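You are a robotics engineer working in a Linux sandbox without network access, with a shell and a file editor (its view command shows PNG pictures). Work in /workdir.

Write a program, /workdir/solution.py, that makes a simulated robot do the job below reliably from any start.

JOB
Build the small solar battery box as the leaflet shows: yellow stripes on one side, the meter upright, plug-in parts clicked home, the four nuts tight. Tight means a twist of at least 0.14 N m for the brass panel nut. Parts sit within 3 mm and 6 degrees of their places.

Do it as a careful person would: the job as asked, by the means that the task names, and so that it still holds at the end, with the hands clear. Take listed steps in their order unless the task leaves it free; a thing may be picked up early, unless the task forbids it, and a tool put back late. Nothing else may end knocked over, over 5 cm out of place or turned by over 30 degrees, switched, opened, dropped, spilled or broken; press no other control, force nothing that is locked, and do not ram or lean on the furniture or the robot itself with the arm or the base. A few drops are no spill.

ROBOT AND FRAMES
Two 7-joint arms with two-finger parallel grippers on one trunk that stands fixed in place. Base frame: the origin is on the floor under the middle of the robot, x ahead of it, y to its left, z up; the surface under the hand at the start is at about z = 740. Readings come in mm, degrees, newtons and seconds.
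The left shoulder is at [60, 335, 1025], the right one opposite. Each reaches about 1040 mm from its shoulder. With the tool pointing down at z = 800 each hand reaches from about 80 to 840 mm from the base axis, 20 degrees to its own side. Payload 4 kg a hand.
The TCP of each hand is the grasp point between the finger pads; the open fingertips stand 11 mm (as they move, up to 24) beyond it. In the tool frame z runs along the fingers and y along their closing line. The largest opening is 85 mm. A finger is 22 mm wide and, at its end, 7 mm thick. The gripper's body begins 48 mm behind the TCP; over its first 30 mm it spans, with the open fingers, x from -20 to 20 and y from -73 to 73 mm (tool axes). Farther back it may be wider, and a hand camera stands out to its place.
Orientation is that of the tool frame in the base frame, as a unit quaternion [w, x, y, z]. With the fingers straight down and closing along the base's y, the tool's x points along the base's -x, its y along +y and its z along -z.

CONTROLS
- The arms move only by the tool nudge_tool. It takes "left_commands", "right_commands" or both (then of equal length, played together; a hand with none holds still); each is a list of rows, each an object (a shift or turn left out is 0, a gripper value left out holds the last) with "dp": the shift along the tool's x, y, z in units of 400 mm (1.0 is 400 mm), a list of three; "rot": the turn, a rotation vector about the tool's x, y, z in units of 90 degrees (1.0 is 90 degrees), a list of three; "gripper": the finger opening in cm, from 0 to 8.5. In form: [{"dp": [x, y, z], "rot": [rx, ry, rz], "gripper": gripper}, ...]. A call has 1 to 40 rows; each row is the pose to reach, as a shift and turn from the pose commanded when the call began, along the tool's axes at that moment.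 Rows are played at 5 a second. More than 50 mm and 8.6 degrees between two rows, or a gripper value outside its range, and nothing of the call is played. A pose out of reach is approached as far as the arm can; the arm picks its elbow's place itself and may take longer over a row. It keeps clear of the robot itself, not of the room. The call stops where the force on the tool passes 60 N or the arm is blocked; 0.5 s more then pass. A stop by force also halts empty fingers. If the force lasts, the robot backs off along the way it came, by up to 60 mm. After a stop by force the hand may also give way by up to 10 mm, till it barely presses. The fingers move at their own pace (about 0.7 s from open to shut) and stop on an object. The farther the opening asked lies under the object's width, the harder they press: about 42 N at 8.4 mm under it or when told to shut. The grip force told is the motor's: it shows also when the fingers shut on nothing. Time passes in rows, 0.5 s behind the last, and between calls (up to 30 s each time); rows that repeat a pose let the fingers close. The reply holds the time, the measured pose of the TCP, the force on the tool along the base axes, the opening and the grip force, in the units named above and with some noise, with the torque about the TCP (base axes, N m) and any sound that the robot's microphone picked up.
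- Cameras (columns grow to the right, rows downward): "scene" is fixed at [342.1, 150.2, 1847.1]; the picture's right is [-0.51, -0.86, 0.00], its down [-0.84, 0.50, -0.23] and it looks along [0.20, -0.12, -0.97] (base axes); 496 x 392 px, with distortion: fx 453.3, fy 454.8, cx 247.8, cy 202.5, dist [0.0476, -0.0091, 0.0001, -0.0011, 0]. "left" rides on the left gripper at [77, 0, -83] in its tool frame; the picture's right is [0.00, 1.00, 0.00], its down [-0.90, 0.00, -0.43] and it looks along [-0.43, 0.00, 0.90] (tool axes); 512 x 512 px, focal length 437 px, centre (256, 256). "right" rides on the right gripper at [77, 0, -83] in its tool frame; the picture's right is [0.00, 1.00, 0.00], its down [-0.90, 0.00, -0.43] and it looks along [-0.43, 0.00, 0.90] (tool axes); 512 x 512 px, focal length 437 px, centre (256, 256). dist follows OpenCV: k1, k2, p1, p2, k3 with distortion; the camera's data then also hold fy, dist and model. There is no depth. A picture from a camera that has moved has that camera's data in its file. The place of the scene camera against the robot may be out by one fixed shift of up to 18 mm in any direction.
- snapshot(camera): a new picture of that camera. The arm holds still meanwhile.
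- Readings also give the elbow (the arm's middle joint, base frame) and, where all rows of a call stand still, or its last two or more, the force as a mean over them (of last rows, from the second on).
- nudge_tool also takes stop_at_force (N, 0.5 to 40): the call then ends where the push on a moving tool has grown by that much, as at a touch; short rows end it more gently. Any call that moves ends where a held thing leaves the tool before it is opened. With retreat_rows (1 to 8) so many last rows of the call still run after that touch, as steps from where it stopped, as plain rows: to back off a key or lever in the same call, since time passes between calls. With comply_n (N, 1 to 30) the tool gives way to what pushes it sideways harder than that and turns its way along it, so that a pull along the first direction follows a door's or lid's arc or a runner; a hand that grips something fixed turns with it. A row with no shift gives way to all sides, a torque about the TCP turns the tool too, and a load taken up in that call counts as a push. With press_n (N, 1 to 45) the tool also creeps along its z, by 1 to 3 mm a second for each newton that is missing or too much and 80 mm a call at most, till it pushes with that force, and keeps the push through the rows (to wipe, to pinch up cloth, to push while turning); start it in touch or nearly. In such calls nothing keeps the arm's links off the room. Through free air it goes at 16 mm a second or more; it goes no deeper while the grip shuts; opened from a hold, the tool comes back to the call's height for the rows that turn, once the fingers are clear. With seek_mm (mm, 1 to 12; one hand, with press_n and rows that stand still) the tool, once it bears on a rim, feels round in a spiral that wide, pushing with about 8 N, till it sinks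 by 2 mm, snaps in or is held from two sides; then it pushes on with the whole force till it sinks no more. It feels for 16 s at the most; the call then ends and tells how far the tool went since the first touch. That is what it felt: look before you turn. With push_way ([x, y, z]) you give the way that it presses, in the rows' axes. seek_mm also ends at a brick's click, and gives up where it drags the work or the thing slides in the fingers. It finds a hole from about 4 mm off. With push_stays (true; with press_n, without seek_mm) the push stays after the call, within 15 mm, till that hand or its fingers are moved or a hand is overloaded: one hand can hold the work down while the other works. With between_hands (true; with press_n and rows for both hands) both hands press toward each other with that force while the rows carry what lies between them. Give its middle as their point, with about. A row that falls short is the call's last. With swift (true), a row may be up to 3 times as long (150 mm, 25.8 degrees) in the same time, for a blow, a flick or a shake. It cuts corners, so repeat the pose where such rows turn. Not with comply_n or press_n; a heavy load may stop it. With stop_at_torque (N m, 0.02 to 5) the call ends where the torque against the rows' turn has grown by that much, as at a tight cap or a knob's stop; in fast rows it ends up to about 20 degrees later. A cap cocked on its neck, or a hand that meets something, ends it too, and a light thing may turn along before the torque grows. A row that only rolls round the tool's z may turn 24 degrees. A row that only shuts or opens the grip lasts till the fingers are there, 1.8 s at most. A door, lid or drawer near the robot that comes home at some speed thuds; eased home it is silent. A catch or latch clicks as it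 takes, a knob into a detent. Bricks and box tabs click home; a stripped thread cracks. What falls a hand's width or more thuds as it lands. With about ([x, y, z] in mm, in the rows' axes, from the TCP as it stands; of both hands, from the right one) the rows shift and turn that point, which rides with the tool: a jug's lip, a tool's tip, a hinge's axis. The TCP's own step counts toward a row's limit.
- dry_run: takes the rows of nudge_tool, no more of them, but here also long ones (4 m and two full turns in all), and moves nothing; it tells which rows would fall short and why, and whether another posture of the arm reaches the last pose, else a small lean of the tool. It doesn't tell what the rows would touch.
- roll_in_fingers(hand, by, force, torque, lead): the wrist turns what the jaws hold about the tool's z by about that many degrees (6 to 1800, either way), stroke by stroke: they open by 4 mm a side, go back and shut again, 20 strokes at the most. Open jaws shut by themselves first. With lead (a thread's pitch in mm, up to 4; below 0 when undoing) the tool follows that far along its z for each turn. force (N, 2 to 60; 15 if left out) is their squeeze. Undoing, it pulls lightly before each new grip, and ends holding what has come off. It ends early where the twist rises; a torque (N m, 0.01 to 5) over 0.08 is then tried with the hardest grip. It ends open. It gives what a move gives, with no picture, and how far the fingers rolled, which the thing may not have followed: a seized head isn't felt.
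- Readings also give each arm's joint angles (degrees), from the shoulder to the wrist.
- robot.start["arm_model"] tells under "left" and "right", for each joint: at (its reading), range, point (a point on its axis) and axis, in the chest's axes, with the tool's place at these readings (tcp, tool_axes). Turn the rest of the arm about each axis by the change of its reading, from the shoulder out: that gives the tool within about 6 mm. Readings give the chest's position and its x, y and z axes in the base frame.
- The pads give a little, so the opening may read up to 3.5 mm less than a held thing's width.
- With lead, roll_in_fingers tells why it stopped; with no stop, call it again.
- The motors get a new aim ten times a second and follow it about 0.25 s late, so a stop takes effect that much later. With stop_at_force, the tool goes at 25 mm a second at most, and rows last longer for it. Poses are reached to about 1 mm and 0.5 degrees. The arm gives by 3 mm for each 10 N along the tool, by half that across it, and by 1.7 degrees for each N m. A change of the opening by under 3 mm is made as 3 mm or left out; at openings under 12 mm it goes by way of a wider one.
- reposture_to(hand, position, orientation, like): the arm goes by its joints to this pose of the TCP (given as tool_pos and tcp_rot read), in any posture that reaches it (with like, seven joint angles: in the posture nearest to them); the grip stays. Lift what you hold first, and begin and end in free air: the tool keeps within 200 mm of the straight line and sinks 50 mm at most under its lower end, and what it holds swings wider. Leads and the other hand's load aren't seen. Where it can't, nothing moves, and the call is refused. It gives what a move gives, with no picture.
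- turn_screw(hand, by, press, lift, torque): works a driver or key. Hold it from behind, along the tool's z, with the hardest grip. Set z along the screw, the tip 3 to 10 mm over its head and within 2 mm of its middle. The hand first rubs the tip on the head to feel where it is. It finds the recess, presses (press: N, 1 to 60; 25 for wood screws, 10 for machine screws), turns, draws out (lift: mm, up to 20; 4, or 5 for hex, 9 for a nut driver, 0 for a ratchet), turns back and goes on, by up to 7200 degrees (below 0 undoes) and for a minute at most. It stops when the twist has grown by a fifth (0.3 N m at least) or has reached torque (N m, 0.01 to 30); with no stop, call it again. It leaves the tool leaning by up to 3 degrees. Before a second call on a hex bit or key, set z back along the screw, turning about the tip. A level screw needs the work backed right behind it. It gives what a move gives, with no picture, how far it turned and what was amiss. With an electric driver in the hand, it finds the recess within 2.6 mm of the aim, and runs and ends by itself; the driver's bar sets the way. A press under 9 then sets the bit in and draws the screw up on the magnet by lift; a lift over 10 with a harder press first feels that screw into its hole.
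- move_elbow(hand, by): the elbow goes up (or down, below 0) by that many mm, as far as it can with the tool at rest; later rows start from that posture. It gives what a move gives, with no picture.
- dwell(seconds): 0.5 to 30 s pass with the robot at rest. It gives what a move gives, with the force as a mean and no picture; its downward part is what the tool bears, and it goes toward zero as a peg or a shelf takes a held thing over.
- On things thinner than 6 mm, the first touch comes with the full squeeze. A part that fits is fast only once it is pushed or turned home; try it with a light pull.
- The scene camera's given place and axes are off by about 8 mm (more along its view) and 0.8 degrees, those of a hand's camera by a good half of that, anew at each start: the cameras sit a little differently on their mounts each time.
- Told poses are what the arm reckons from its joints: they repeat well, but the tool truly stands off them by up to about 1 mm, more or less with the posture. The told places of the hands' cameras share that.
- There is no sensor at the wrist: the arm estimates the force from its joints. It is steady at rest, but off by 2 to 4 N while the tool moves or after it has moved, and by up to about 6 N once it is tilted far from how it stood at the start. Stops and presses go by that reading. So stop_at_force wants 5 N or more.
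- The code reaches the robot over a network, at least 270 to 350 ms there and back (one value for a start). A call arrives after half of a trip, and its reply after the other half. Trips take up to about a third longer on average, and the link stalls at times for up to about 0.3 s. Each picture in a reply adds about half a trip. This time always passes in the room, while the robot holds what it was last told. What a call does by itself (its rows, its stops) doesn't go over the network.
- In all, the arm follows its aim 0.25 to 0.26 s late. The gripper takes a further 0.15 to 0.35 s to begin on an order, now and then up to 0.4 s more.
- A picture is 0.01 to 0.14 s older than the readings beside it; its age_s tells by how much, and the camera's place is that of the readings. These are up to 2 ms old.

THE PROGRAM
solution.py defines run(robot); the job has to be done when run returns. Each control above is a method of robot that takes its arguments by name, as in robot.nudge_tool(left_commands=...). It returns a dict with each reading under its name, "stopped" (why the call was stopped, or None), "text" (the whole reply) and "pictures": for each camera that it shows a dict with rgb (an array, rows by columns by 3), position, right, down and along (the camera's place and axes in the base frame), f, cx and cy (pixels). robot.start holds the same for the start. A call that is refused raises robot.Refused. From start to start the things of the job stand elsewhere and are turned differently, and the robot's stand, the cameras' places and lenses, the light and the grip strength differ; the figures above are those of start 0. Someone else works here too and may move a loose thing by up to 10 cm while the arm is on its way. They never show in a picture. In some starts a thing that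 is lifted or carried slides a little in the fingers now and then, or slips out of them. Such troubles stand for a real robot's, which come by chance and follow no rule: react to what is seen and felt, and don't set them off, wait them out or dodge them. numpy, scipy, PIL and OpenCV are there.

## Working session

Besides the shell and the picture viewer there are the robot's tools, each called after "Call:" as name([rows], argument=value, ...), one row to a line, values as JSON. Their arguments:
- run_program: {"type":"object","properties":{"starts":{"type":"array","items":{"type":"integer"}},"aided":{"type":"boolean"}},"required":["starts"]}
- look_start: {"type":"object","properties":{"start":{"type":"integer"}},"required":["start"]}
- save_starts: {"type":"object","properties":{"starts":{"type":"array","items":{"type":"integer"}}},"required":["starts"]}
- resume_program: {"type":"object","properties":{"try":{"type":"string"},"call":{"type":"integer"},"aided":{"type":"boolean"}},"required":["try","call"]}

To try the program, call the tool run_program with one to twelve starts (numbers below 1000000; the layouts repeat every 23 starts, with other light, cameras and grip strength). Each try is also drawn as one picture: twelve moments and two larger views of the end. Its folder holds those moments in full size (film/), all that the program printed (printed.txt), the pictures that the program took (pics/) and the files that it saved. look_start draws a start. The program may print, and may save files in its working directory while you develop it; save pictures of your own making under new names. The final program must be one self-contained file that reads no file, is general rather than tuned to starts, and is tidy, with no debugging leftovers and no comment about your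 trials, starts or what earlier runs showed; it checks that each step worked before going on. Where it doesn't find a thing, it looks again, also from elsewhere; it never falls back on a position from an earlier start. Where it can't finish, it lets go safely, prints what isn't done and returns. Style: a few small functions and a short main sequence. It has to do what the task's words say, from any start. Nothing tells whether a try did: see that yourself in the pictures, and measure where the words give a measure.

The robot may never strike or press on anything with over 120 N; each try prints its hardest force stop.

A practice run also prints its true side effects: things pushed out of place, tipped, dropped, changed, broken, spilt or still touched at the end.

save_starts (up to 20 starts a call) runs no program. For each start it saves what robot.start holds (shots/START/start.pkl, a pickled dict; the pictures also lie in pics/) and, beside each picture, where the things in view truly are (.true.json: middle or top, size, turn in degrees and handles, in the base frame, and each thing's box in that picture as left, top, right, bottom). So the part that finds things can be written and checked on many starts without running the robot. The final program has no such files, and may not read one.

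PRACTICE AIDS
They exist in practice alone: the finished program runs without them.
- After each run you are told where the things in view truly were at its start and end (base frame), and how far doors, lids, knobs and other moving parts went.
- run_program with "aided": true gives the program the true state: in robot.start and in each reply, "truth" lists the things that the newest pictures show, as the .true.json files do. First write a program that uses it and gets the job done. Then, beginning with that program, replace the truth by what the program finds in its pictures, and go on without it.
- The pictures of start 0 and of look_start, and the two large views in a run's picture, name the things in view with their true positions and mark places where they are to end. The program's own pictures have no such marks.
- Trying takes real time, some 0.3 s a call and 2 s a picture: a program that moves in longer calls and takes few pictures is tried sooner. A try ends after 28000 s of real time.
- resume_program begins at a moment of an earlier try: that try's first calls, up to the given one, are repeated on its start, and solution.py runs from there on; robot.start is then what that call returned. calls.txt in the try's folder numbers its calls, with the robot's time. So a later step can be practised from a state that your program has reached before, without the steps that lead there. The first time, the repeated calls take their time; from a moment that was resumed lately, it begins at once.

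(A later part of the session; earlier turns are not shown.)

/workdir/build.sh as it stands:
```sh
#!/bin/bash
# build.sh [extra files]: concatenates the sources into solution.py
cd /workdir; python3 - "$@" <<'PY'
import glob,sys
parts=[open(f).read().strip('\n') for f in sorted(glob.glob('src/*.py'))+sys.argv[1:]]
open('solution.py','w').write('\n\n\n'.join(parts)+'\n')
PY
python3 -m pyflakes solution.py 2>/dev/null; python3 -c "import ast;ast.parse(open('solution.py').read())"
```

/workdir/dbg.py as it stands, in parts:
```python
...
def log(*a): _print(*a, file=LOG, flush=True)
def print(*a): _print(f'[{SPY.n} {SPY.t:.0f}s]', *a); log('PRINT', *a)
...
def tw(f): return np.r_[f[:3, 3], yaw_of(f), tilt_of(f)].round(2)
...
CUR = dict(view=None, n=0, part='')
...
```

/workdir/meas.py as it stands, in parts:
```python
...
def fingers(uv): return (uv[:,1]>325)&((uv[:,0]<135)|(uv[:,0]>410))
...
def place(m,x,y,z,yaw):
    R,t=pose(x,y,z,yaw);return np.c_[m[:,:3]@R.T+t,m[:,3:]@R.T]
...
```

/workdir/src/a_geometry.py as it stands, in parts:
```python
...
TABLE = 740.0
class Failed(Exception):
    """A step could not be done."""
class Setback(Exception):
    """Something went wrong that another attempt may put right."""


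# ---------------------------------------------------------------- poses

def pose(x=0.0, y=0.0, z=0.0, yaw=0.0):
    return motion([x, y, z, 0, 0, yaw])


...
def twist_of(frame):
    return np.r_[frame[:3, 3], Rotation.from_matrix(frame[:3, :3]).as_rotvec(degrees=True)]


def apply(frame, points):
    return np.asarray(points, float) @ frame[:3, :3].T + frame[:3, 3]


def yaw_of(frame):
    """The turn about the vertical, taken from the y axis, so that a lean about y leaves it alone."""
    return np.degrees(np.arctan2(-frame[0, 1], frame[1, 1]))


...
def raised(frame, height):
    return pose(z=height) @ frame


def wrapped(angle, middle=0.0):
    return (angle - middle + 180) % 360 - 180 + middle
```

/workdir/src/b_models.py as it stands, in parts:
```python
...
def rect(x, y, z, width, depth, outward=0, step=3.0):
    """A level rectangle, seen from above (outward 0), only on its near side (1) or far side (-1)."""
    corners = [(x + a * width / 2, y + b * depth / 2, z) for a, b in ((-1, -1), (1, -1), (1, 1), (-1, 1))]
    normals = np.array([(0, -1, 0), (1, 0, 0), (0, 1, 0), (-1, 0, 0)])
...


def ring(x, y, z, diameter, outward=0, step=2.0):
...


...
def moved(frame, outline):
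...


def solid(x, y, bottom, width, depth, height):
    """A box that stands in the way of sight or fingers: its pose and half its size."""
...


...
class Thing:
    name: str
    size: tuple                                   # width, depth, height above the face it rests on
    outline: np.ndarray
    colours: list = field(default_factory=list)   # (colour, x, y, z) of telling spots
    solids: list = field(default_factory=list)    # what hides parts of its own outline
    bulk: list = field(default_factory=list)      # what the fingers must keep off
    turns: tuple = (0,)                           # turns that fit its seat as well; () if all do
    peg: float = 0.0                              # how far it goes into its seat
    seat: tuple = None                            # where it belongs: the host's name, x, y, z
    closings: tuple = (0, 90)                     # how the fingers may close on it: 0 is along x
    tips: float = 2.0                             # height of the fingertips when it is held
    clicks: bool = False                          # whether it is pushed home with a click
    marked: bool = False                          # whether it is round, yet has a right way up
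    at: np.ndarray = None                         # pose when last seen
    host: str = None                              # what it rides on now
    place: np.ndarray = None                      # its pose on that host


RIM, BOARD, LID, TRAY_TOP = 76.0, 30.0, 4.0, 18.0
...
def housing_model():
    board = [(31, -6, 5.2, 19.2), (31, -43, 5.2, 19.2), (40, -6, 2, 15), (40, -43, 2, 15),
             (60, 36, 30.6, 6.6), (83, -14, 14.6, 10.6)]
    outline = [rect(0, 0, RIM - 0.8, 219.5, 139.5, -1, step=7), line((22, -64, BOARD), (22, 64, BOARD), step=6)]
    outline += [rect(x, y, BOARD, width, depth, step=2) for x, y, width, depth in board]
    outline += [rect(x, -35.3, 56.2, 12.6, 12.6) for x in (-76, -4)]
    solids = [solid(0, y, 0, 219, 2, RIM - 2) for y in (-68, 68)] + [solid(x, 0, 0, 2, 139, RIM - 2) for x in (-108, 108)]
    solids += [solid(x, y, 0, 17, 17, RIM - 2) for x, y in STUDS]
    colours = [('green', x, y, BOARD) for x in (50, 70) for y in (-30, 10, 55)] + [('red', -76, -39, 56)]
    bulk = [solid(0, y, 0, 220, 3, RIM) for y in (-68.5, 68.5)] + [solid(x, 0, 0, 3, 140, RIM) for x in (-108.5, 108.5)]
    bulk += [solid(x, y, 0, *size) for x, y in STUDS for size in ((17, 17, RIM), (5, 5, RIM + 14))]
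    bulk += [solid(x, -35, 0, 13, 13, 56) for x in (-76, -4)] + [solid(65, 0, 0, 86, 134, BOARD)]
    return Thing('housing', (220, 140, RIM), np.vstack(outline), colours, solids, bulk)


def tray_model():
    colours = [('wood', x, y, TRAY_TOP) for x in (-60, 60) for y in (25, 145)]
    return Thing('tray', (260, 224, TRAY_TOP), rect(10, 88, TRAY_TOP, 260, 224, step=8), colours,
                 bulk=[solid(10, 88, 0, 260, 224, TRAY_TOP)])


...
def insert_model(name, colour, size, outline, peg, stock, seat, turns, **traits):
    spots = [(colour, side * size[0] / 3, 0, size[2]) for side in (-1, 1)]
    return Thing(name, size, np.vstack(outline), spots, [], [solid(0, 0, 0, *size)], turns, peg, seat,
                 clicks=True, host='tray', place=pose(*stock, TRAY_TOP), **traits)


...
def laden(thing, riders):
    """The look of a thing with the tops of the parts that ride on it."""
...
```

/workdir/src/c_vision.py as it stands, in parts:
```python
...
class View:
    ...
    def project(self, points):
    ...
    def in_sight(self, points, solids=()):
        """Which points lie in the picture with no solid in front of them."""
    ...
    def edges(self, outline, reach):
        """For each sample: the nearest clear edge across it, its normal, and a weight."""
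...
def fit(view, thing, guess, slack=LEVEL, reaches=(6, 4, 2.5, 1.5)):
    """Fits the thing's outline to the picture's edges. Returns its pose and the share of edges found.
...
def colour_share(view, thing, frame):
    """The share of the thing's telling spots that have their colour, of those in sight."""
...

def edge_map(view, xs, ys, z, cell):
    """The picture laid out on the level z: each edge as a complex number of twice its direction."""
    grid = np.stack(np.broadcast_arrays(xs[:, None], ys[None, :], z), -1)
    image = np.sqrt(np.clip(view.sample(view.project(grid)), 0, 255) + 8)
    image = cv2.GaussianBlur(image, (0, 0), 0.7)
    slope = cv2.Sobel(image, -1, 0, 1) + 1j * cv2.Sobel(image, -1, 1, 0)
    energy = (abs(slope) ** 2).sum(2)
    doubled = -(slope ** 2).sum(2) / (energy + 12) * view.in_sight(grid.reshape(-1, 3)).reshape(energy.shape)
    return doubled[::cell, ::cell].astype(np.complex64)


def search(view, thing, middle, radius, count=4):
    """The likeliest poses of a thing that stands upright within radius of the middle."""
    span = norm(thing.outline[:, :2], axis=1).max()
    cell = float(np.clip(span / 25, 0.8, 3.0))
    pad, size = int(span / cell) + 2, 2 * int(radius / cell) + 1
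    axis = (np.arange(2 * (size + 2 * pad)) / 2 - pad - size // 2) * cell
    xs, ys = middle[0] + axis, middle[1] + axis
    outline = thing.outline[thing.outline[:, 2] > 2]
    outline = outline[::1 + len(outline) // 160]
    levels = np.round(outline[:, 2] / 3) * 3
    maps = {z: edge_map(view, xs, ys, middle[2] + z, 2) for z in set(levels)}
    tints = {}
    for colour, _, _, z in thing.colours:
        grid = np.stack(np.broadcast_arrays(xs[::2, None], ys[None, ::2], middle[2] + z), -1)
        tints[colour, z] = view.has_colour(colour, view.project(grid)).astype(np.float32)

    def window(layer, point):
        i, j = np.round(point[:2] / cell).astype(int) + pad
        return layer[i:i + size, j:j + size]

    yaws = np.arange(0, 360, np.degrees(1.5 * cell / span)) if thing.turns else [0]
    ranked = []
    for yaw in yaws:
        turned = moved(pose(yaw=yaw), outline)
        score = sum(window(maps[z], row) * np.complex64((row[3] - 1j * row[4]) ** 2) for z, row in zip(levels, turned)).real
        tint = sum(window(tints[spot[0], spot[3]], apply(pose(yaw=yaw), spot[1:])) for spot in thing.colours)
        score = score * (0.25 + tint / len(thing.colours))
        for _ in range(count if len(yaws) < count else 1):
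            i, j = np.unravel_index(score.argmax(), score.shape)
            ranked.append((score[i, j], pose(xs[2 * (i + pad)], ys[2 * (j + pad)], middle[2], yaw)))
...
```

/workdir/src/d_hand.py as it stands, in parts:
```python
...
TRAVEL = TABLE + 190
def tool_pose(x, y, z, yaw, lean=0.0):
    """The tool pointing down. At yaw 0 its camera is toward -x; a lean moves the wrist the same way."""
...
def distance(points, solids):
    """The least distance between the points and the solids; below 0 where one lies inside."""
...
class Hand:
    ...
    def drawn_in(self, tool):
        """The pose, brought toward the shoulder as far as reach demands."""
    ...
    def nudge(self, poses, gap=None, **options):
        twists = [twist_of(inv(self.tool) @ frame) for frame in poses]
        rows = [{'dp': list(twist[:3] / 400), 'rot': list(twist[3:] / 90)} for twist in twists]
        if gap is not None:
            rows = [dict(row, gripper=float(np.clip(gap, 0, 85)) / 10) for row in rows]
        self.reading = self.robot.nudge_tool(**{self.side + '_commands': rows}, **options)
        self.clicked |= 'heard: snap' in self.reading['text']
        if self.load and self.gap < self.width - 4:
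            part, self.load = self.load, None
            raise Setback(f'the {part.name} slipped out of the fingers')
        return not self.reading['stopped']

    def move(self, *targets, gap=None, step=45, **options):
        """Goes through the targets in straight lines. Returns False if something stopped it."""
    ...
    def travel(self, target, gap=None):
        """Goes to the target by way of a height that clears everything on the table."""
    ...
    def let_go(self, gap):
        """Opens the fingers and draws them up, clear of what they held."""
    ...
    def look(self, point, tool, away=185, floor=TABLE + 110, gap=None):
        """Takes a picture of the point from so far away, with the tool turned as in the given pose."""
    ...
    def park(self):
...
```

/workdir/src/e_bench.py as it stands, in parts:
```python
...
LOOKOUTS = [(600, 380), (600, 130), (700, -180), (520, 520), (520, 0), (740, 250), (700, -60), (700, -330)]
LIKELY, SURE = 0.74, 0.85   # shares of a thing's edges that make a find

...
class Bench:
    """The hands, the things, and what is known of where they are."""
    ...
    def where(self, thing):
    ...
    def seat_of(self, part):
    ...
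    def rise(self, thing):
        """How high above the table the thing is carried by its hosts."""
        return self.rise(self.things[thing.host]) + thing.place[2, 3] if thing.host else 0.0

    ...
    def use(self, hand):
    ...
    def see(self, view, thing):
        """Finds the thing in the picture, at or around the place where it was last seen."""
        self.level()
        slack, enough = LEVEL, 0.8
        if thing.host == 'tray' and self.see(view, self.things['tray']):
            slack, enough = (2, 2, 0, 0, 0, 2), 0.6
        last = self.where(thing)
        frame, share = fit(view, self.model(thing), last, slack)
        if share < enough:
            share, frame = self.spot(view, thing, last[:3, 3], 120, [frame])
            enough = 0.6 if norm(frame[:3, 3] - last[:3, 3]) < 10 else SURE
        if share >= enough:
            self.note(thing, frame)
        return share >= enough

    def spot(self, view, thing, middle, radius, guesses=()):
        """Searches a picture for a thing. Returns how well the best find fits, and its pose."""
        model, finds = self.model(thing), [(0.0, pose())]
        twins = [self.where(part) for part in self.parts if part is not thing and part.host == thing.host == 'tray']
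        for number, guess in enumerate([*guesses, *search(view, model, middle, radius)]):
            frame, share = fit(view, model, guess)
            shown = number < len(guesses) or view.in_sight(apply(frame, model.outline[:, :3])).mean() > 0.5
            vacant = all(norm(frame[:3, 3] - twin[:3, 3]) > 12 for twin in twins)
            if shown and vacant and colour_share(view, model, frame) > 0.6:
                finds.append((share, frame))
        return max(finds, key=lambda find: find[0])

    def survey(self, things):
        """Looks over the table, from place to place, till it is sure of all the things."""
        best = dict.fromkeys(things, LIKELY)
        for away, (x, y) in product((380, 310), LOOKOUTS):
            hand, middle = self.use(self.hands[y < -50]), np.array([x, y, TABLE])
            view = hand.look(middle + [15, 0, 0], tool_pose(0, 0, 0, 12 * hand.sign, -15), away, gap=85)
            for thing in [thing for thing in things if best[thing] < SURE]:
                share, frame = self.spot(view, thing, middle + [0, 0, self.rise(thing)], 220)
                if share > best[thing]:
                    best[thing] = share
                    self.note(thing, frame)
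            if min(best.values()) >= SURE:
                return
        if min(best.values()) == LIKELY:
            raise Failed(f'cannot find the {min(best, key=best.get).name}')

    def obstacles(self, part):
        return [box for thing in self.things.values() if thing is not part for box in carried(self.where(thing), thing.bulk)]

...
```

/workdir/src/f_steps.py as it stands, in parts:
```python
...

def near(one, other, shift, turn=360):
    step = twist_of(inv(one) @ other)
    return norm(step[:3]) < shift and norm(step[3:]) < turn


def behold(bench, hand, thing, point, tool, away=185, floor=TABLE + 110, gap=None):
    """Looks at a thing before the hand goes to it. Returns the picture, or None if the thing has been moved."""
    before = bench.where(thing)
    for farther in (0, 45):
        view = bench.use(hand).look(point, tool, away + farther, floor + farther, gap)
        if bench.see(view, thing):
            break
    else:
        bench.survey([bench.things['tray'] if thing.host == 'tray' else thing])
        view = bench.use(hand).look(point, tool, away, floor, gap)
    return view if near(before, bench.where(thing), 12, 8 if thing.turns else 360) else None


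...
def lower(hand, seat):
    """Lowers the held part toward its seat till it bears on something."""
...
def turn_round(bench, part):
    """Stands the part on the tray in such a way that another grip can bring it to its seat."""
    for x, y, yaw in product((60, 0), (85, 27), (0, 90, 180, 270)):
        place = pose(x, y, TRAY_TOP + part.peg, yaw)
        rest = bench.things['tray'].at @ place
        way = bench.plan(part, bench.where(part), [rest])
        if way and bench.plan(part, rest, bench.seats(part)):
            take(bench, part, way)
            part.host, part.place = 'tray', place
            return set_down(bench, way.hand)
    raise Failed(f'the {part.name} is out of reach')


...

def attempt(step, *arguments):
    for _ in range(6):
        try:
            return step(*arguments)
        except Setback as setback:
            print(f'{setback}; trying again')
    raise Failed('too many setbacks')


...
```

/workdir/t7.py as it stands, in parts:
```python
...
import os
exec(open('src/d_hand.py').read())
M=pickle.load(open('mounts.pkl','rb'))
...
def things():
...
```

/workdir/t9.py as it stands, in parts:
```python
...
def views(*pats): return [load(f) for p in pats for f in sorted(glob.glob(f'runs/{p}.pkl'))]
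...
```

```bash
cd /workdir && cp -r src src_v4
python3 - <<'E'
import re
def sub(f,a,b,n=1):
    s=open(f).read(); assert s.count(a)>=1,(f,a); open(f,'w').write(s.replace(a,b) if n==0 else s.replace(a,b,n))
A,B,C,D,Eb,F=['src/'+n for n in ('a_geometry.py','b_models.py','c_vision.py','d_hand.py','e_bench.py','f_steps.py')]
sub(A,'''    """Something went wrong that another attempt may put right."""
''','''    """Something went wrong that another attempt may put right."""


class Slip(Setback):
    """A part fell out of the fingers."""
''')
sub(A,'''    return (angle - middle + 180) % 360 - 180 + middle
''','''    return (angle - middle + 180) % 360 - 180 + middle


def apart(one, other):
    return norm(one[:3, 3] - other[:3, 3])


def near(one, other, shift, turn=360):
    return apart(one, other) < shift and norm(twist_of(inv(one) @ other)[3:]) < turn
''')
sub(F,'''def near(one, other, shift, turn=360):
    step = twist_of(inv(one) @ other)
    return norm(step[:3]) < shift and norm(step[3:]) < turn


''','')
sub(B,'''    seat: tuple = None ''','''    foot: float = 0.0                             # how far it sticks out below the face it rests on
    seat: tuple = None ''')
sub(B,'''    return Thing(name, size, np.vstack(outline), spots, [], [solid(0, 0, 0, *size)], turns, peg, seat,
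                 clicks=True, host='tray', place=pose(*stock, TRAY_TOP), **traits)''',
'''    return Thing(name, size, np.vstack(outline), spots, bulk=[solid(0, 0, 0, *size)], turns=turns, peg=peg, foot=peg,
                 seat=seat, clicks=True, host='tray', place=pose(*stock, TRAY_TOP), **traits)''')
sub(B,'''    colours = [('wood', x, y, TRAY_TOP) for x in (-60, 60) for y in (25, 145)]
    return Thing('tray', (260, 224, TRAY_TOP), rect(10, 88, TRAY_TOP, 260, 224, step=8), colours,
                 bulk=[solid(10, 88, 0, 260, 224, TRAY_TOP)])''',
'''    bores = [(-85, 173, 28.6), (-15, 173, 28.6), (10, 114, 16.6), (64, 114, 16.6), (118, 114, 16.6), (-30, 54, 10.6)]
    slots = [(52, 173, 13.6, 19.6), (110, 173, 14.6, 10.6), (-70, 110, 30.6, 6.6)]
    outline = [rect(10, 88, TRAY_TOP, 260, 224, step=8)]
    outline += [ring(x, y, TRAY_TOP, diameter, step=5) for x, y, diameter in bores]
    outline += [rect(x, y, TRAY_TOP, width, depth, step=5) for x, y, width, depth in slots]
    colours = [('wood', x, y, TRAY_TOP) for x in (-60, 60) for y in (25, 145)]
    return Thing('tray', (260, 224, TRAY_TOP), np.vstack(outline), colours, bulk=[solid(10, 88, 0, 260, 224, TRAY_TOP)])''')
sub(C,'''def search(view, thing, middle, radius, count=4):
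    """The likeliest poses of a thing that stands upright within radius of the middle."""
''','''def search(view, thing, around, radius, sweep, count=4):
    """The likeliest poses of an upright thing, up to a radius from the given pose and a sweep turned from it."""
    middle = around[:3, 3]
''')
sub(C,'''    yaws = np.arange(0, 360, np.degrees(1.5 * cell / span)) if thing.turns else [0]
''','''    yaws = yaw_of(around) + (np.arange(-sweep, sweep, np.degrees(1.5 * cell / span)) if thing.turns else np.zeros(1))
''')
sub(D,'''            raise Setback(f'the {part.name} slipped''','''            part.host, part.at = None, self.tool @ self.hold
            raise Slip(f'the {part.name} slipped''')
sub(Eb,'''LIKELY, SURE = 0.74''','''SURFACES = (0, 5, TRAY_TOP, BOARD, 57, RIM + LID)   # heights above the table that a fallen part may stand on
LIKELY, SURE = 0.74''')
sub(Eb,'''        return self.rise(self.things[thing.host]) + thing.place[2, 3] if thing.host else 0.0''',
'''        return self.rise(self.things[thing.host]) + thing.place[2, 3] if thing.host else thing.foot''')
sub(Eb,'''            share, frame = self.spot(view, thing, last[:3, 3], 120, [frame])
            enough = 0.6 if norm(frame[:3, 3] - last[:3, 3]) < 10 else SURE''',
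'''            share, frame = self.spot(view, thing, last, guesses=[frame])
            enough = 0.6 if near(frame, last, 10) else SURE''')
s=open(Eb).read()
a=s.index('    def spot(self'); b=s.index('    def survey(self')
s=s[:a]+'''    def spot(self, view, thing, around, radius=120, sweep=None, guesses=()):
        """Searches a picture for a thing. Returns how well the best find fits, and its pose.

        Unless told otherwise, it takes the thing to have turned too little for one side to pass for another.
        """
        model, finds = self.model(thing), [(0.0, pose())]
        sweep = sweep or (45 if thing.size[0] == thing.size[1] else 90)
        twins = [self.where(part) for part in self.parts if part is not thing and part.host and part.size == thing.size]
        for number, guess in enumerate([*guesses, *search(view, model, around, radius, sweep)]):
            frame, share = fit(view, model, guess)
            shown = number < len(guesses) or view.in_sight(apply(frame, model.outline[:, :3])).mean() > 0.5
            if shown and colour_share(view, model, frame) > 0.6 and not any(near(frame, twin, 12) for twin in twins):
                finds.append((share, frame))
        return max(finds, key=lambda find: find[0])

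'''+s[b:]
s=s.replace("share, frame = self.spot(view, thing, middle + [0, 0, self.rise(thing)], 220)","share, frame = self.spot(view, thing, pose(x, y, TABLE + self.rise(thing)), 220, 180)")
s=s.replace('''    def obstacles(self''','''    def hunt(self, part):
        """Looks from all sides for a part near its last place, till two pictures agree on where it stands."""
        last, earlier = self.where(part), []
        heights = {TABLE + surface + part.foot for surface in SURFACES} | {TABLE + TRAY_TOP, round(self.seat_of(part)[2, 3])}
        hand = self.use(self.hands[int(last[1, 3] < 0)])
        for (away, radius), yaw in product(((230, 120), (320, 180)), (180, 90, 12, 270)):
            view = hand.look(np.r_[last[:2, 3], TABLE + 40], tool_pose(0, 0, 0, yaw * hand.sign, -10), away, TRAVEL, 85)
            view.solids += self.obstacles(part)
            finds = [self.spot(view, part, raised(last, height - last[2, 3]), radius) for height in heights]
            finds = [frame for share, frame in finds if share > LIKELY]
            pairs = [pair for pair in product(finds, earlier) if near(*pair, 3)]
            if pairs:
                part.host, part.at = None, min(pairs, key=lambda pair: apart(*pair))[0]
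                return True
            earlier += finds
        return False

    def find_again(self, thing):
        """Searches for a thing that has left its place."""
        loose = thing.seat and thing.host != thing.seat[0]
        if not (loose and self.hunt(thing)):
            self.survey([self.things['tray'] if thing.host == 'tray' else thing])

    def obstacles(self''')
open(Eb,'w').write(s)
sub(F,"        bench.survey([bench.things['tray'] if thing.host == 'tray' else thing])\n","        bench.find_again(thing)\n")
sub(F,"place = pose(x, y, TRAY_TOP + part.peg, yaw)","place = pose(x, y, TRAY_TOP + part.foot, yaw)")
sub(F,'''def attempt(step, *arguments):
    for _ in range(6):
        try:
            return step(*arguments)
        except Setback as setback:
            print(f'{setback}; trying again')
''','''def attempt(step, bench, part):
    for _ in range(6):
        try:
            return step(bench, part)
        except Setback as setback:
            print(f'{setback}; trying again')
            if isinstance(setback, Slip):
                bench.busy.park()
                bench.find_again(part)
''')
E
cat > t17.py <<'E'
exec(open('t9.py').read())
import collections
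old=replace(tray_model(),outline=rect(10, 88, TRAY_TOP, 260, 224, step=8))
rows=collections.defaultdict(list)
for v in views('023_start106/0*','024_start131/0*','024_start122/0*','025_start127/0*','025_start139/0*','025_start110/0[0-6]*'):
    if 'tray' not in v.items or v.hold or v.name.endswith('_'): continue
    b=v.bench;t=b.things['tray'];part=b.things.get(v.name.split('_',1)[1].replace('_',' '))
    riders=[p for p in b.parts if p.host=='tray']
    f0,s0=fit(v,laden(old,riders),t.at);f1,s1=fit(v,laden(t,riders),t.at)
    if part is None or part.host!='tray': continue
    d=(apply(f1,part.place[:3,3])-apply(f0,part.place[:3,3]))
    rows[part.name].append(np.r_[s0,s1,norm(d[:2]),yaw_of(f1)-yaw_of(f0)])
for k,r in rows.items(): r=np.array(r);print(k,len(r),r[:,0],r[:,1],'d',r[:,2].max().round(2),abs(r[:,3]).max().round(2))
E
python3 t17.py
```

```text
relay 11 [0.98 0.93 0.96 0.89 0.97 0.97 0.98 0.9  0.98 0.99 0.9 ] [0.98 0.93 0.96 0.89 0.97 0.97 0.98 0.9  0.98 0.99 0.9 ] d 0.0 0.0
controller 6 [0.97 0.97 0.99 0.98 0.98 0.97] [0.97 0.97 0.99 0.98 0.98 0.97] d 0.0 0.0
orange fuse 6 [0.96 0.98 0.96 0.91 0.97 0.94] [0.96 0.9  0.97 0.9  0.93 0.94] d 0.09 0.02
purple fuse 6 [0.98 0.98 0.97 0.98 0.99 0.96] [0.97 0.98 0.97 0.97 0.99 0.96] d 0.01 0.0
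nut 1 6 [0.94 0.99 0.95 0.97 0.94 0.95] [0.94 0.99 0.95 0.97 0.94 0.95] d 0.0 0.0
nut 2 6 [0.95 0.98 0.96 0.97 0.95 0.9 ] [0.95 0.98 0.96 0.97 0.95 0.9 ] d 0.0 0.0
nut 3 6 [0.93 0.96 0.92 0.94 0.92 0.91] [0.93 0.96 0.92 0.94 0.92 0.91] d 0.0 0.0
nut 4 6 [0.97 0.98 0.95 0.95 0.96 0.91] [0.97 0.98 0.95 0.95 0.96 0.91] d 0.0 0.0
usb socket 6 [0.98 1.   0.98 0.98 1.   0.98] [0.98 1.   0.98 0.98 1.   0.98] d 0.01 0.01
rocker 6 [0.99 1.   0.99 0.99 0.99 1.  ] [0.98 0.96 0.98 0.98 0.94 0.99] d 0.04 0.04
meter 6 [0.98 1.   0.98 1.   1.   0.99] [0.96 0.95 0.97 0.95 0.96 0.99] d 0.03 0.02
white jack 6 [1.   1.   0.98 1.   1.   1.  ] [0.89 0.87 0.89 0.89 0.77 0.92] d 0.05 0.03
black jack 6 [0.99 0.99 0.97 0.98 0.99 0.96] [0.98 0.96 0.95 0.98 0.97 0.96] d 0.01 0.01
yellow jack 6 [0.96 0.96 0.96 0.93 0.94 0.96] [0.9  0.86 0.88 0.91 0.84 0.93] d 0.04 0.02
blue lamp 6 [0.98 0.98 0.98 0.94 0.94 0.93] [0.89 0.82 0.8  0.87 0.84 0.88] d 0.53 0.04
green lamp 8 [0.98 0.96 0.96 0.96 0.96 0.95 0.57 0.64] [0.87 0.8  0.82 0.91 0.81 0.93 0.72 0.82] d 0.51 0.06
```

```bash
cd /workdir && cat > t18.py <<'E'
exec(open('t9.py').read())
tr=tray_model()
old=replace(tr,outline=rect(10, 88, TRAY_TOP, 260, 224, step=3))
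bores = [(-85, 173, 28.6), (-15, 173, 28.6), (10, 114, 16.6), (64, 114, 16.6), (118, 114, 16.6), (-30, 54, 10.6),(90,54,10.6)]
slots = [(52, 173, 13.6, 19.6), (110, 173, 14.6, 10.6), (-70, 110, 30.6, 6.6)]
res={}
for v in views('023_start106/*lamp','024_start131/*lamp','024_start122/*lamp','025_start127/*lamp','025_start139/*lamp','*start1??/*jack'):
    if 'tray' not in v.items or v.hold: continue
    b=v.bench;t=b.things['tray'];riders=[p for p in b.parts if p.host=='tray']
    f,s=fit(v,laden(old,riders),t.at)
    if s<.85: continue
    for h in bores+slots:
        if any(norm(p.place[:2,3]-h[:2])<5 for p in riders): continue
        mk=lambda q:moved(f,(ring(q[0],q[1],18,q[2],step=1) if len(q)==3 else rect(q[0],q[1],18,q[2],q[3],step=1)))
        q=np.array(h,float)
        if not v.shown(mk(q)).all(): continue
        n=len(mk(q))
        def pts(q):
            u=mk(np.array(h,float))[:,:3];l=apply(inv(f),u);l[:,:2]=(l[:,:2]-h[:2])*(q[2:]/np.array(h[2:]))+q[:2];return apply(f,l)
        for reach in(4,2.5):
            o=mk(np.array(h,float));o[:,:3]=pts(q);fo,ac,w=v.edges(o,reach)
            q=least_squares(lambda q:((v.project(pts(q))-fo)*ac).sum(1)*w,q,loss='cauchy').x
        res.setdefault(h,[]).append(q)
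for h,q in res.items(): print(h,len(q),np.median(q,0),np.std(q,0))
E
python3 t18.py
```

```text
(10, 114, 16.6) 16 [  9.98 113.91  17.15] [0.11 0.15 0.1 ]
(-70, 110, 30.6, 6.6) 11 [-69.96 109.88  31.21   7.25] [0.06 0.1  0.11 0.16]
(64, 114, 16.6) 5 [ 63.98 113.96  17.22] [0.09 0.23 0.08]
(118, 114, 16.6) 11 [117.94 113.92  17.16] [0.02 0.16 0.12]
(-15, 173, 28.6) 12 [-15.02 172.88  29.58] [0.09 0.05 0.06]
(52, 173, 13.6, 19.6) 18 [ 51.97 172.9   14.35  20.34] [0.05 0.06 0.07 0.1 ]
(110, 173, 14.6, 10.6) 12 [109.94 172.91  15.36  11.36] [0.03 0.05 0.09 0.11]
```

```bash
cd /workdir && python3 - <<'E'
f='src/b_models.py';s=open(f).read()
s=s.replace("[(-85, 173, 28.6), (-15, 173, 28.6), (10, 114, 16.6), (64, 114, 16.6), (118, 114, 16.6), (-30, 54, 10.6)]","[(-85, 173, 29.5), (-15, 173, 29.5), (10, 114, 17.2), (64, 114, 17.2), (118, 114, 17.2), (-30, 54, 11.2)]")
s=s.replace("[(52, 173, 13.6, 19.6), (110, 173, 14.6, 10.6), (-70, 110, 30.6, 6.6)]","[(52, 173, 14.3, 20.3), (110, 173, 15.3, 11.3), (-70, 110, 31.2, 7.2)]")
open(f,'w').write(s)
E
python3 t17.py | tail -7
cat > t19.py <<'E'
exec(open('t9.py').read())
def run(vs,name,last):
    b=vs[0].bench;p=b.things[name];p.host,p.at=None,last
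    it=iter(vs)
    class H:
        sign=1
        def look(s,*a): return next(it)
    b.hands=[H(),H()];b.use=lambda h:h
    sp=b.spot
    def spot(v,*a,**k):
        r=sp(v,*a,**k); 
        if r[0]>.5: print('  ',v.name,round(r[0],2),r[1][:3,3],round(yaw_of(r[1])))
        return r
    b.spot=spot;t=time.time()
    try: print(name,b.hunt(p),p.at[:3,3],yaw_of(p.at),time.time()-t)
    except StopIteration: print(name,'none')
run(views('025_start110/072*','025_start110/074*','025_start110/075*'),'green lamp',pose(653.7,-64.6,902,-24))
run(views('026_start11/019*','026_start11/020*'),'nut 1',pose(702,154,900,-78))
run(views('026_start11/043*','026_start11/044*'),'green lamp',pose(702,-66,900,-78))
run(views('026_start11/031*','026_start11/032*'),'white jack',pose(682,18,900,-78))
E
python3 t19.py
```

```text
rocker 6 [0.99 1.   0.99 0.99 0.99 1.  ] [0.99 1.   0.99 0.99 0.99 1.  ] d 0.06 0.03
meter 6 [0.98 1.   0.98 1.   1.   0.99] [0.99 1.   0.99 0.99 1.   1.  ] d 0.04 0.03
white jack 6 [1.   1.   0.98 1.   1.   1.  ] [1.   1.   0.98 0.99 1.   1.  ] d 0.08 0.03
black jack 6 [0.99 0.99 0.97 0.98 0.99 0.96] [0.99 0.99 0.98 0.98 0.99 0.97] d 0.04 0.03
yellow jack 6 [0.96 0.96 0.96 0.93 0.94 0.96] [0.97 0.98 0.98 0.96 0.97 0.98] d 0.08 0.01
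blue lamp 6 [0.98 0.98 0.98 0.94 0.94 0.93] [0.98 0.97 0.98 0.96 0.96 0.96] d 0.18 0.08
green lamp 8 [0.98 0.96 0.96 0.96 0.96 0.95 0.57 0.64] [0.98 0.98 0.99 0.99 0.98 0.98 0.78 0.86] d 0.35 0.04
   025/072_green_lamp 0.59 [ 647.18 -117.98  832.  ] -24
   025/072_green_lamp 0.65 [665.3  -99.61 752.  ] -24
   025/072_green_lamp 0.67 [ 660.95 -103.62  769.99] -24
   025/072_green_lamp 0.7 [ 649.84 -115.75  820.01] -24
   025/072_green_lamp 0.75 [571.09 -14.15 757.01] -24
   025/072_green_lamp 0.74 [ 663.77 -101.06  758.  ] -24
   025/072_green_lamp 0.56 [ 652.67 -112.97  809.01] -24
   025/072_green_lamp 0.67 [ 658.16 -105.31  782.  ] -24
   025/074_green_lamp 0.56 [ 650.24 -104.28  752.  ] -24
   025/074_green_lamp 0.71 [675.22 -98.39 770.  ] -24
   025/074_green_lamp 0.8 [ 652.98 -105.91  757.02] -24
   025/074_green_lamp 0.55 [ 658.06 -104.69  758.01] -24
   025/074_green_lamp 0.64 [699.19 -94.44 809.  ] -24
   025/074_green_lamp 0.57 [ 681.46 -100.83  782.01] -24
   025/075_green_lamp 0.68 [707.36 -91.75 832.  ] -24
   025/075_green_lamp 0.89 [ 651.42 -106.71  752.  ] -24
   025/075_green_lamp 0.86 [ 663.25 -103.6   770.  ] -24
   025/075_green_lamp 0.71 [696.11 -95.07 820.02] -24
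   025/075_green_lamp 0.75 [ 654.69 -105.74  757.02] -24
   025/075_green_lamp 0.75 [ 655.35 -105.59  758.01] -24
   025/075_green_lamp 0.64 [693.26 -97.06 808.99] -24
   025/075_green_lamp 0.64 [ 671.07 -101.81  781.99] -24
green lamp True [ 654.69 -105.74  757.02] -24.0 170.78526067733765
   026/019_nut_1 1.0 [668.06  68.29 820.02] -78
   026/019_nut_1 1.0 [666.29  69.5  824.95] -78
   026/020_nut_1 0.97 [667.69  67.21 819.96] -78
   026/020_nut_1 0.72 [665.81  69.66 824.96] -78
nut 1 True [667.69  67.21 819.96] -78.0 55.197861194610596
   026/043_green_lamp 0.78 [ 708.92 -157.67  752.01] -78
   026/043_green_lamp 0.75 [ 700.08 -152.77  770.01] -78
   026/043_green_lamp 0.54 [ 678.14 -145.96  820.  ] -78
   026/043_green_lamp 0.64 [ 706.96 -156.51  757.01] -78
   026/043_green_lamp 0.64 [ 706.42 -156.3   758.01] -78
   026/043_green_lamp 0.57 [ 683.06 -148.18  809.  ] -78
   026/043_green_lamp 0.68 [ 695.18 -151.6   782.01] -78
   026/044_green_lamp 0.72 [ 704.28 -160.15  752.01] -78
   026/044_green_lamp 0.54 [ 699.83 -152.01  770.01] -78
   026/044_green_lamp 0.57 [ 707.04 -156.99  757.  ] -78
   026/044_green_lamp 0.57 [ 706.41 -156.93  758.01] -78
   026/044_green_lamp 0.57 [ 678.61 -145.39  809.  ] -78
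   026/044_green_lamp 0.71 [ 693.45 -150.87  782.  ] -78
green lamp none
   026/031_white_jack 0.65 [725.05 -34.66 832.03] -78
   026/031_white_jack 0.62 [685.84  -5.93 752.02] -78
   026/031_white_jack 0.71 [778.05 -28.6  770.01] -78
   026/031_white_jack 0.62 [732.66 -34.35 819.99] -78
   026/031_white_jack 0.68 [741.42 -35.   809.01] -78
   026/031_white_jack 0.76 [768.83 -29.22 781.98] -78
   026/032_white_jack 0.6 [724.22 -87.02 770.  ] -78
   026/032_white_jack 0.62 [699.32 -79.4  809.01] -78
white jack none
```

```bash
cd /workdir && python3 - <<'E'
def sub(f,a,b):
    s=open(f).read(); assert s.count(a)==1,(f,a,s.count(a)); open(f,'w').write(s.replace(a,b))
A,B,C,D,Eb,F=['src/'+n for n in ('a_geometry.py','b_models.py','c_vision.py','d_hand.py','e_bench.py','f_steps.py')]
sub(C,'''    doubled = -(slope ** 2).sum(2) / (energy + 12) * view.in_sight(grid.reshape(-1, 3)).reshape(energy.shape)
    return doubled[::cell, ::cell].astype(np.complex64)''','''    doubled = (-(slope ** 2).sum(2) / (energy + 12))[::2, ::2]
    return (doubled * view.in_sight(grid[::2, ::2].reshape(-1, 3)).reshape(doubled.shape)).astype(np.complex64)''')
sub(C,'def edge_map(view, xs, ys, z, cell):','def edge_map(view, xs, ys, z):')
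sub(C,'edge_map(view, xs, ys, middle[2] + z, 2)','edge_map(view, xs, ys, middle[2] + z)')
sub(B,"+ [solid(65, 0, 0, 86, 134, BOARD)]","+ [solid(65, 0, 0, 86, 134, BOARD), solid(0, 0, 0, 220, 140, 4)]")
sub(D,'''            part.host, part.at = None, self.tool @ self.hold
''','')
s=open(Eb).read()
s=s.replace("SURFACES = (0, 5, TRAY_TOP, BOARD, 57, RIM + LID)   # heights above the table that a fallen part may stand on\n","")
s=s.replace("share, frame = self.spot(view, thing, last, guesses=[frame])","share, frame = self.spot(view, thing, last, guesses=[frame])[0]")
s=s.replace("pose(x, y, TABLE + self.rise(thing)), 220, 180)","pose(x, y, TABLE + self.rise(thing)), 220, 180)[0]")
s=s.replace("Returns how well the best find fits, and its pose.","Returns the finds as (share of edges, pose), the best first.")
s=s.replace("        return max(finds, key=lambda find: find[0])\n","        return sorted(finds, key=lambda find: -find[0])\n")
a=s.index('    def hunt(self'); b=s.index('    def obstacles(self')
s=s[:a]+'''    def hunt(self, part, last):
        """Looks from all sides for a part near its last pose, till two pictures agree on where it stands."""
        solids = [solid(0, 0, 0, 3000, 3000, TABLE), *self.obstacles(part)]
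        levels = {round(place[2, 3] + half[2] + part.foot) for place, half in solids if min(half[:2]) > 20}
        sockets, earlier = [self.where(part), self.seat_of(part)], []

        def held_up(frame):
            standing = 1 < distance(apply(frame, [[0, 0, 2 - part.foot]]), solids) < 3
            return standing or any(near(frame, socket, 3) for socket in sockets)

        hand = self.use(self.hands[int(last[1, 3] < 0)])
        for (away, radius), yaw in product(((230, 110), (320, 170)), (180, 90, 12, 270)):
            view = hand.look(np.r_[last[:2, 3], TABLE + 40], tool_pose(0, 0, 0, yaw * hand.sign), away, TRAVEL, 85)
            view.solids += solids
            finds = [(share, frame) for level in levels
                     for share, frame in self.spot(view, part, raised(last, level - last[2, 3]), radius, guesses=sockets)
                     if share > 0.6 and held_up(frame)]
            pairs = [(one[0] + other[0], one[1]) for one, other in product(finds, earlier) if near(one[1], other[1], 3)]
            if pairs:
                part.host, part.at = None, max(pairs, key=lambda pair: pair[0])[1]
                return True
            earlier += finds
        return False

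    def find_again(self, thing):
        """Searches for a thing that has left its place."""
        loose = thing.seat and thing.host != thing.seat[0]
        if not (loose and self.hunt(thing, self.where(thing))):
            self.survey([self.things['tray'] if thing.host == 'tray' else thing])

'''+s[b:]
s=s.replace("+ thing.place[2, 3] if thing.host else thing.foot","+ thing.place[2, 3] if thing.host else thing.foot")
open(Eb,'w').write(s)
sub(A,'''def apart(one, other):
    return norm(one[:3, 3] - other[:3, 3])


''','')
sub(A,"return apart(one, other) < shift and norm(twist_of(inv(one) @ other)[3:]) < turn","step = twist_of(inv(one) @ other)\n    return norm(step[:3]) < shift and norm(step[3:]) < turn")
sub(F,'''                bench.busy.park()
                bench.find_again(part)
''','''                retrieve(bench, part)
''')
sub(F,'''def attempt(step''','''def retrieve(bench, part):
    """Finds a part that has fallen out of the fingers."""
    hand = bench.busy
    last = hand.tool @ hand.hold
    hand.park()
    if not bench.hunt(part, pose(*last[:3, 3], yaw_of(last))):
        raise Failed(f'the {part.name} fell, and does not stand upright anywhere in sight')


def attempt(step''')
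E
sed -i 's/p.host,p.at=None,last/pass/; s/b.hunt(p)/b.hunt(p,last)/; s/if r\[0\]>.5: print.*/[print("  ",v.name,round(q[0],2),q[1][:3,3]) for q in r if q[0]>.6]/' t19.py; sed -i "s/print(name,b.hunt(p,last),p.at/print(name,b.hunt(p,last),p.at/" t19.py; time python3 t19.py
```

```text
   025/072_green_lamp 0.67 [ 660.95 -103.62  769.99]
   025/072_green_lamp 0.67 [ 660.98 -103.68  770.  ]
   025/072_green_lamp 0.67 [ 660.91 -103.58  770.  ]
   025/072_green_lamp 0.67 [ 658.16 -105.31  782.  ]
   025/072_green_lamp 0.65 [665.3  -99.61 752.  ]
   025/072_green_lamp 0.65 [665.25 -99.62 752.01]
   025/072_green_lamp 0.65 [665.29 -99.64 752.01]
   025/072_green_lamp 0.75 [571.04 -13.72 756.01]
   025/072_green_lamp 0.74 [ 664.29 -100.57  756.  ]
   025/072_green_lamp 0.74 [ 664.23 -100.62  756.01]
   025/072_green_lamp 0.7 [ 664.29 -100.62  756.01]
   025/074_green_lamp 0.71 [675.22 -98.39 770.  ]
   025/074_green_lamp 0.7 [ 668.31 -101.86  770.01]
   025/074_green_lamp 0.7 [676.39 -99.65 770.02]
   025/074_green_lamp 0.64 [699.19 -94.44 809.  ]
   025/075_green_lamp 0.68 [707.36 -91.75 832.  ]
   025/075_green_lamp 0.86 [ 663.25 -103.6   770.  ]
   025/075_green_lamp 0.68 [ 666.81 -102.22  770.  ]
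   025/075_green_lamp 0.68 [675.55 -99.74 769.99]
   025/075_green_lamp 0.64 [ 671.51 -101.82  770.  ]
   025/075_green_lamp 0.64 [693.26 -97.06 808.99]
   025/075_green_lamp 0.64 [ 671.07 -101.81  781.99]
   025/075_green_lamp 0.64 [676.18 -99.81 782.  ]
   025/075_green_lamp 0.89 [ 651.42 -106.71  752.  ]
   025/075_green_lamp 0.78 [ 657.25 -104.74  752.  ]
   025/075_green_lamp 0.67 [ 665.27 -102.22  752.  ]
   025/075_green_lamp 0.89 [ 654.02 -105.98  756.01]
   025/075_green_lamp 0.78 [ 667.52 -101.7   756.  ]
   025/075_green_lamp 0.72 [ 659.75 -104.1   756.  ]
green lamp True [ 663.25 -103.6   770.  ] -24.0 28.685535669326782
   026/019_nut_1 1.0 [668.06  68.29 820.02]
   026/020_nut_1 0.97 [667.69  67.21 819.96]
nut 1 True [667.69  67.21 819.96] -78.0 9.560292720794678
   026/043_green_lamp 0.75 [ 700.08 -152.77  770.01]
   026/043_green_lamp 0.64 [ 700.83 -154.55  770.  ]
   026/043_green_lamp 0.61 [ 685.42 -148.23  804.  ]
   026/043_green_lamp 0.68 [ 695.18 -151.6   782.01]
   026/043_green_lamp 0.61 [ 695.29 -152.74  782.  ]
   026/043_green_lamp 0.78 [ 708.92 -157.67  752.01]
   026/043_green_lamp 0.72 [ 703.79 -169.07  751.99]
   026/043_green_lamp 0.72 [ 708.96 -157.95  752.  ]
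   026/043_green_lamp 0.78 [ 707.12 -157.37  756.  ]
   026/043_green_lamp 0.78 [ 707.11 -157.02  756.01]
   026/043_green_lamp 0.72 [ 702.07 -168.25  755.99]
   026/043_green_lamp 0.67 [ 702.09 -156.97  756.  ]
   026/044_green_lamp 0.61 [ 681.31 -146.27  804.  ]
   026/044_green_lamp 0.71 [ 693.45 -150.87  782.  ]
   026/044_green_lamp 0.72 [ 704.28 -160.15  752.01]
   026/044_green_lamp 0.61 [ 709.38 -159.59  752.  ]
   026/044_green_lamp 0.61 [ 707.4  -169.73  752.  ]
   026/044_green_lamp 0.72 [ 702.2  -159.23  756.  ]
   026/044_green_lamp 0.67 [ 707.18 -158.35  756.  ]
   026/044_green_lamp 0.61 [ 705.33 -168.39  756.  ]
   026/044_green_lamp 0.61 [ 707.43 -156.09  756.01]
green lamp none
   026/031_white_jack 0.65 [725.05 -34.66 832.03]
   026/031_white_jack 0.65 [724.99 -31.94 832.  ]
   026/031_white_jack 0.71 [778.05 -28.6  770.01]
   026/031_white_jack 0.65 [745.41 -35.41 804.  ]
   026/031_white_jack 0.62 [744.58 -31.09 804.  ]
   026/031_white_jack 0.76 [768.83 -29.22 781.98]
   026/031_white_jack 0.62 [685.84  -5.93 752.02]
   026/032_white_jack 0.69 [702.56 -80.52 804.01]
white jack none
real	1m11.969s
user	2m14.779s
sys	0m1.339s
```

```bash
cd /workdir && cat > x5.py <<'E'
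def tighten(bench, nut): nut.place[2, 3] = LID
def _stage(b, part):
    T = b.things; tray = T['tray'].at; H = T['housing'].at; f = part.foot
    return {'battery': lambda: pose(20, 20) @ b.where(part) @ pose(yaw=20),
            'red link': lambda: H @ pose(-45, 22, 57, 25),
            'controller': lambda: b.where(part),
            'orange fuse': lambda: b.where(part),
            'panel': lambda: b.where(part) @ pose(-10, 0, 0, 8),
            'nut 1': lambda: H @ pose(-70, -20, 80),
            'nut 2': lambda: tray @ pose(0, 25, 18),
            'usb socket': lambda: H @ pose(80, -25, 80 + f, 30),
            'rocker': lambda: tray @ pose(-30, 90, 18 + f, -25),
            'meter': lambda: tray @ pose(-70, 75, 18 + f, -35),
            'white jack': lambda: tray @ pose(-30, 100, 18 + f, 10),
            'black jack': lambda: H @ pose(-75, -15, 80 + f, 10),
            'blue lamp': lambda: H @ pose(60, -115, f),
            'green lamp': lambda: tray @ pose(-55, 50, 18 + f)}.get(part.name, lambda: None)()
DONE = set(); _put = put
def put(bench, hand, place):
    part = hand.load; rest = _stage(bench, part)
    if rest is None or part.name in DONE: return _put(bench, hand, place)
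    DONE.add(part.name); log('STAGE', part.name, tw(rest))
    hand.travel(hand.drawn_in(raised(rest @ inv(hand.hold), 50)))
    lower(hand, rest); hand.let_go(hand.width + 5)
    hand.move(hand.drawn_in(pose(0, 30, 90, 0) @ hand.tool), gap=0)
    raise Slip('staged ' + part.name)
_hunt = Bench.hunt
def hunt(b, part, last):
    n = CUR['n']; r = _hunt(b, part, last); print('HUNT', part.name, r, CUR['n'] - n, tw(b.where(part))); return r
Bench.hunt = hunt
_att = attempt
def attempt(step, bench, part):
    try: _att(step, bench, part)
    except Failed as f: print('FAILED', f); part.host, part.at = None, pose(2000, 0, 0)
E
./build.sh dbg.py x5.py
```

```text
(no output)
```

Call:
run_program(starts=[5], aided=true)

```text
start 5: the program ran to its end; ended at 1562 s after 630 calls; force stops 0; side effects: none; picture: runs/027_start5/film.png
truly, at the start (base frame, mm): green project housing middle [628.0, 192.0, 785.0], turned -78.0 degrees; small lead battery middle [424.0, 544.0, 769.0], turned -143.0 degrees; green top panel middle [578.0, 441.0, 757.0], turned -79.0 degrees; red terminal link middle [433.0, 331.0, 747.0], turned -130.0 degrees; black terminal link middle [477.0, 73.0, 747.0], turned -107.0 degrees; plug-in charge controller middle [676.0, 30.0, 768.0], turned -79.0 degrees; cut-off relay middle [773.0, -134.0, 766.0], turned -79.0 degrees; purple blade fuse middle [641.0, -79.0, 764.0], turned -79.0 degrees; orange blade fuse middle [617.0, 38.0, 764.0], turned -79.0 degrees; brass panel nut middle [564.0, 28.0, 765.0], turned -79.0 degrees; brass panel nut middle [576.0, -31.0, 765.0], turned -79.0 degrees; brass panel nut middle [588.0, -90.0, 765.0], turned -79.0 degrees; brass panel nut middle [600.0, -149.0, 765.0],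 turned -79.0 degrees; round volt meter middle [735.0, 57.0, 757.0], turned -79.0 degrees; teal usb insert middle [748.0, -12.0, 757.0], turned -79.0 degrees; red rocker insert middle [762.0, -77.0, 759.0], turned -79.0 degrees
truly, at the end (base frame, mm): green project housing middle [564.0, 188.0, 785.0], turned -78.0 degrees; green top panel middle [565.0, 188.0, 833.0], turned -78.0 degrees; purple blade fuse middle [567.0, 148.0, 776.0], turned -78.0 degrees; brass panel nut middle [601.0, 295.0, 832.0], turned -78.0 degrees; brass panel nut middle [489.0, 272.0, 832.0], turned -79.0 degrees; brass panel nut middle [640.0, 105.0, 832.0], turned -79.0 degrees; brass panel nut middle [528.0, 82.0, 832.0], turned -78.0 degrees; round volt meter middle [600.0, 238.0, 820.0], turned -78.0 degrees; teal usb insert middle [617.0, 152.0, 820.0], turned -80.0 degrees; red rocker insert middle [609.0, 194.0, 821.0], turned -79.0 degrees; yellow jack insert middle [518.0, 220.0, 820.0], turned -78.0 degrees; black jack insert middle [529.0, 165.0, 820.0], turned -168.0 degrees; white jack insert middle [537.0, 127.0, 820.0], turned -78.0 degrees; green pilot lens middle [582.0, 125.0, 821.0], turned -167.0 degrees; blue pilot lens middle [588.0, 98.0, 821.0], turned -78.0 degrees; yellow patch lead middle [654.0, -385.0, 743.0]
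[39 101s] staged battery; trying again
[44 115s] HUNT battery True 2 [ 444.22  564.09  739.96 -123.23    0.  ]
[90 210s] staged red link; trying again
[95 228s] HUNT red link True 2 [639.21 240.79 797.08 -53.02   0.  ]
[160 372s] staged controller; trying again
[165 390s] HUNT controller True 2 [676.1   30.77 757.62 -78.8    0.  ]
[194 450s] staged orange fuse; trying again
[201 478s] HUNT orange fuse True 3 [617.23  38.33 757.81 -78.02   0.  ]
[248 577s] staged panel; trying again
[253 594s] HUNT panel True 2 [575.49 450.69 739.94 -70.85   0.  ]
[285 660s] staged nut 1; trying again
[290 680s] HUNT nut 1 True 2 [530.14 253.78 819.99 -77.98   0.  ]
[319 745s] staged nut 2; trying again
[326 778s] HUNT nut 2 True 3 [606.21 -55.84 759.02 -78.75   0.  ]
[384 905s] staged usb socket; trying again
[390 930s] HUNT usb socket True 2 [553.19 105.76 832.09 -42.8    0.  ]
[420 998s] staged rocker; trying again
[426 1021s] HUNT rocker True 2 [ 664.95  -12.01  771.01 -103.5     0.  ]
[454 1084s] staged meter; trying again
[459 1114s] HUNT meter True 2 [ 642.59   23.31  770.01 -113.61    0.  ]
[489 1189s] staged white jack; trying again
[495 1213s] HUNT white jack True 2 [674.64 -10.6  771.02 -68.68   0.  ]
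[524 1281s] staged black jack; trying again
[530 1304s] HUNT black jack True 2 [509.4  229.61 832.   -68.21   0.  ]
[573 1402s] staged blue lamp; trying again
[579 1426s] HUNT blue lamp True 2 [461.91 106.38 752.01 -78.64   0.  ]
[608 1493s] staged green lamp; trying again
[614 1518s] HUNT green lamp True 2 [620.17   3.43 770.99 -78.75   0.  ]
[629 1558s] The battery box is built.
[630 1562s] real s 1720
```

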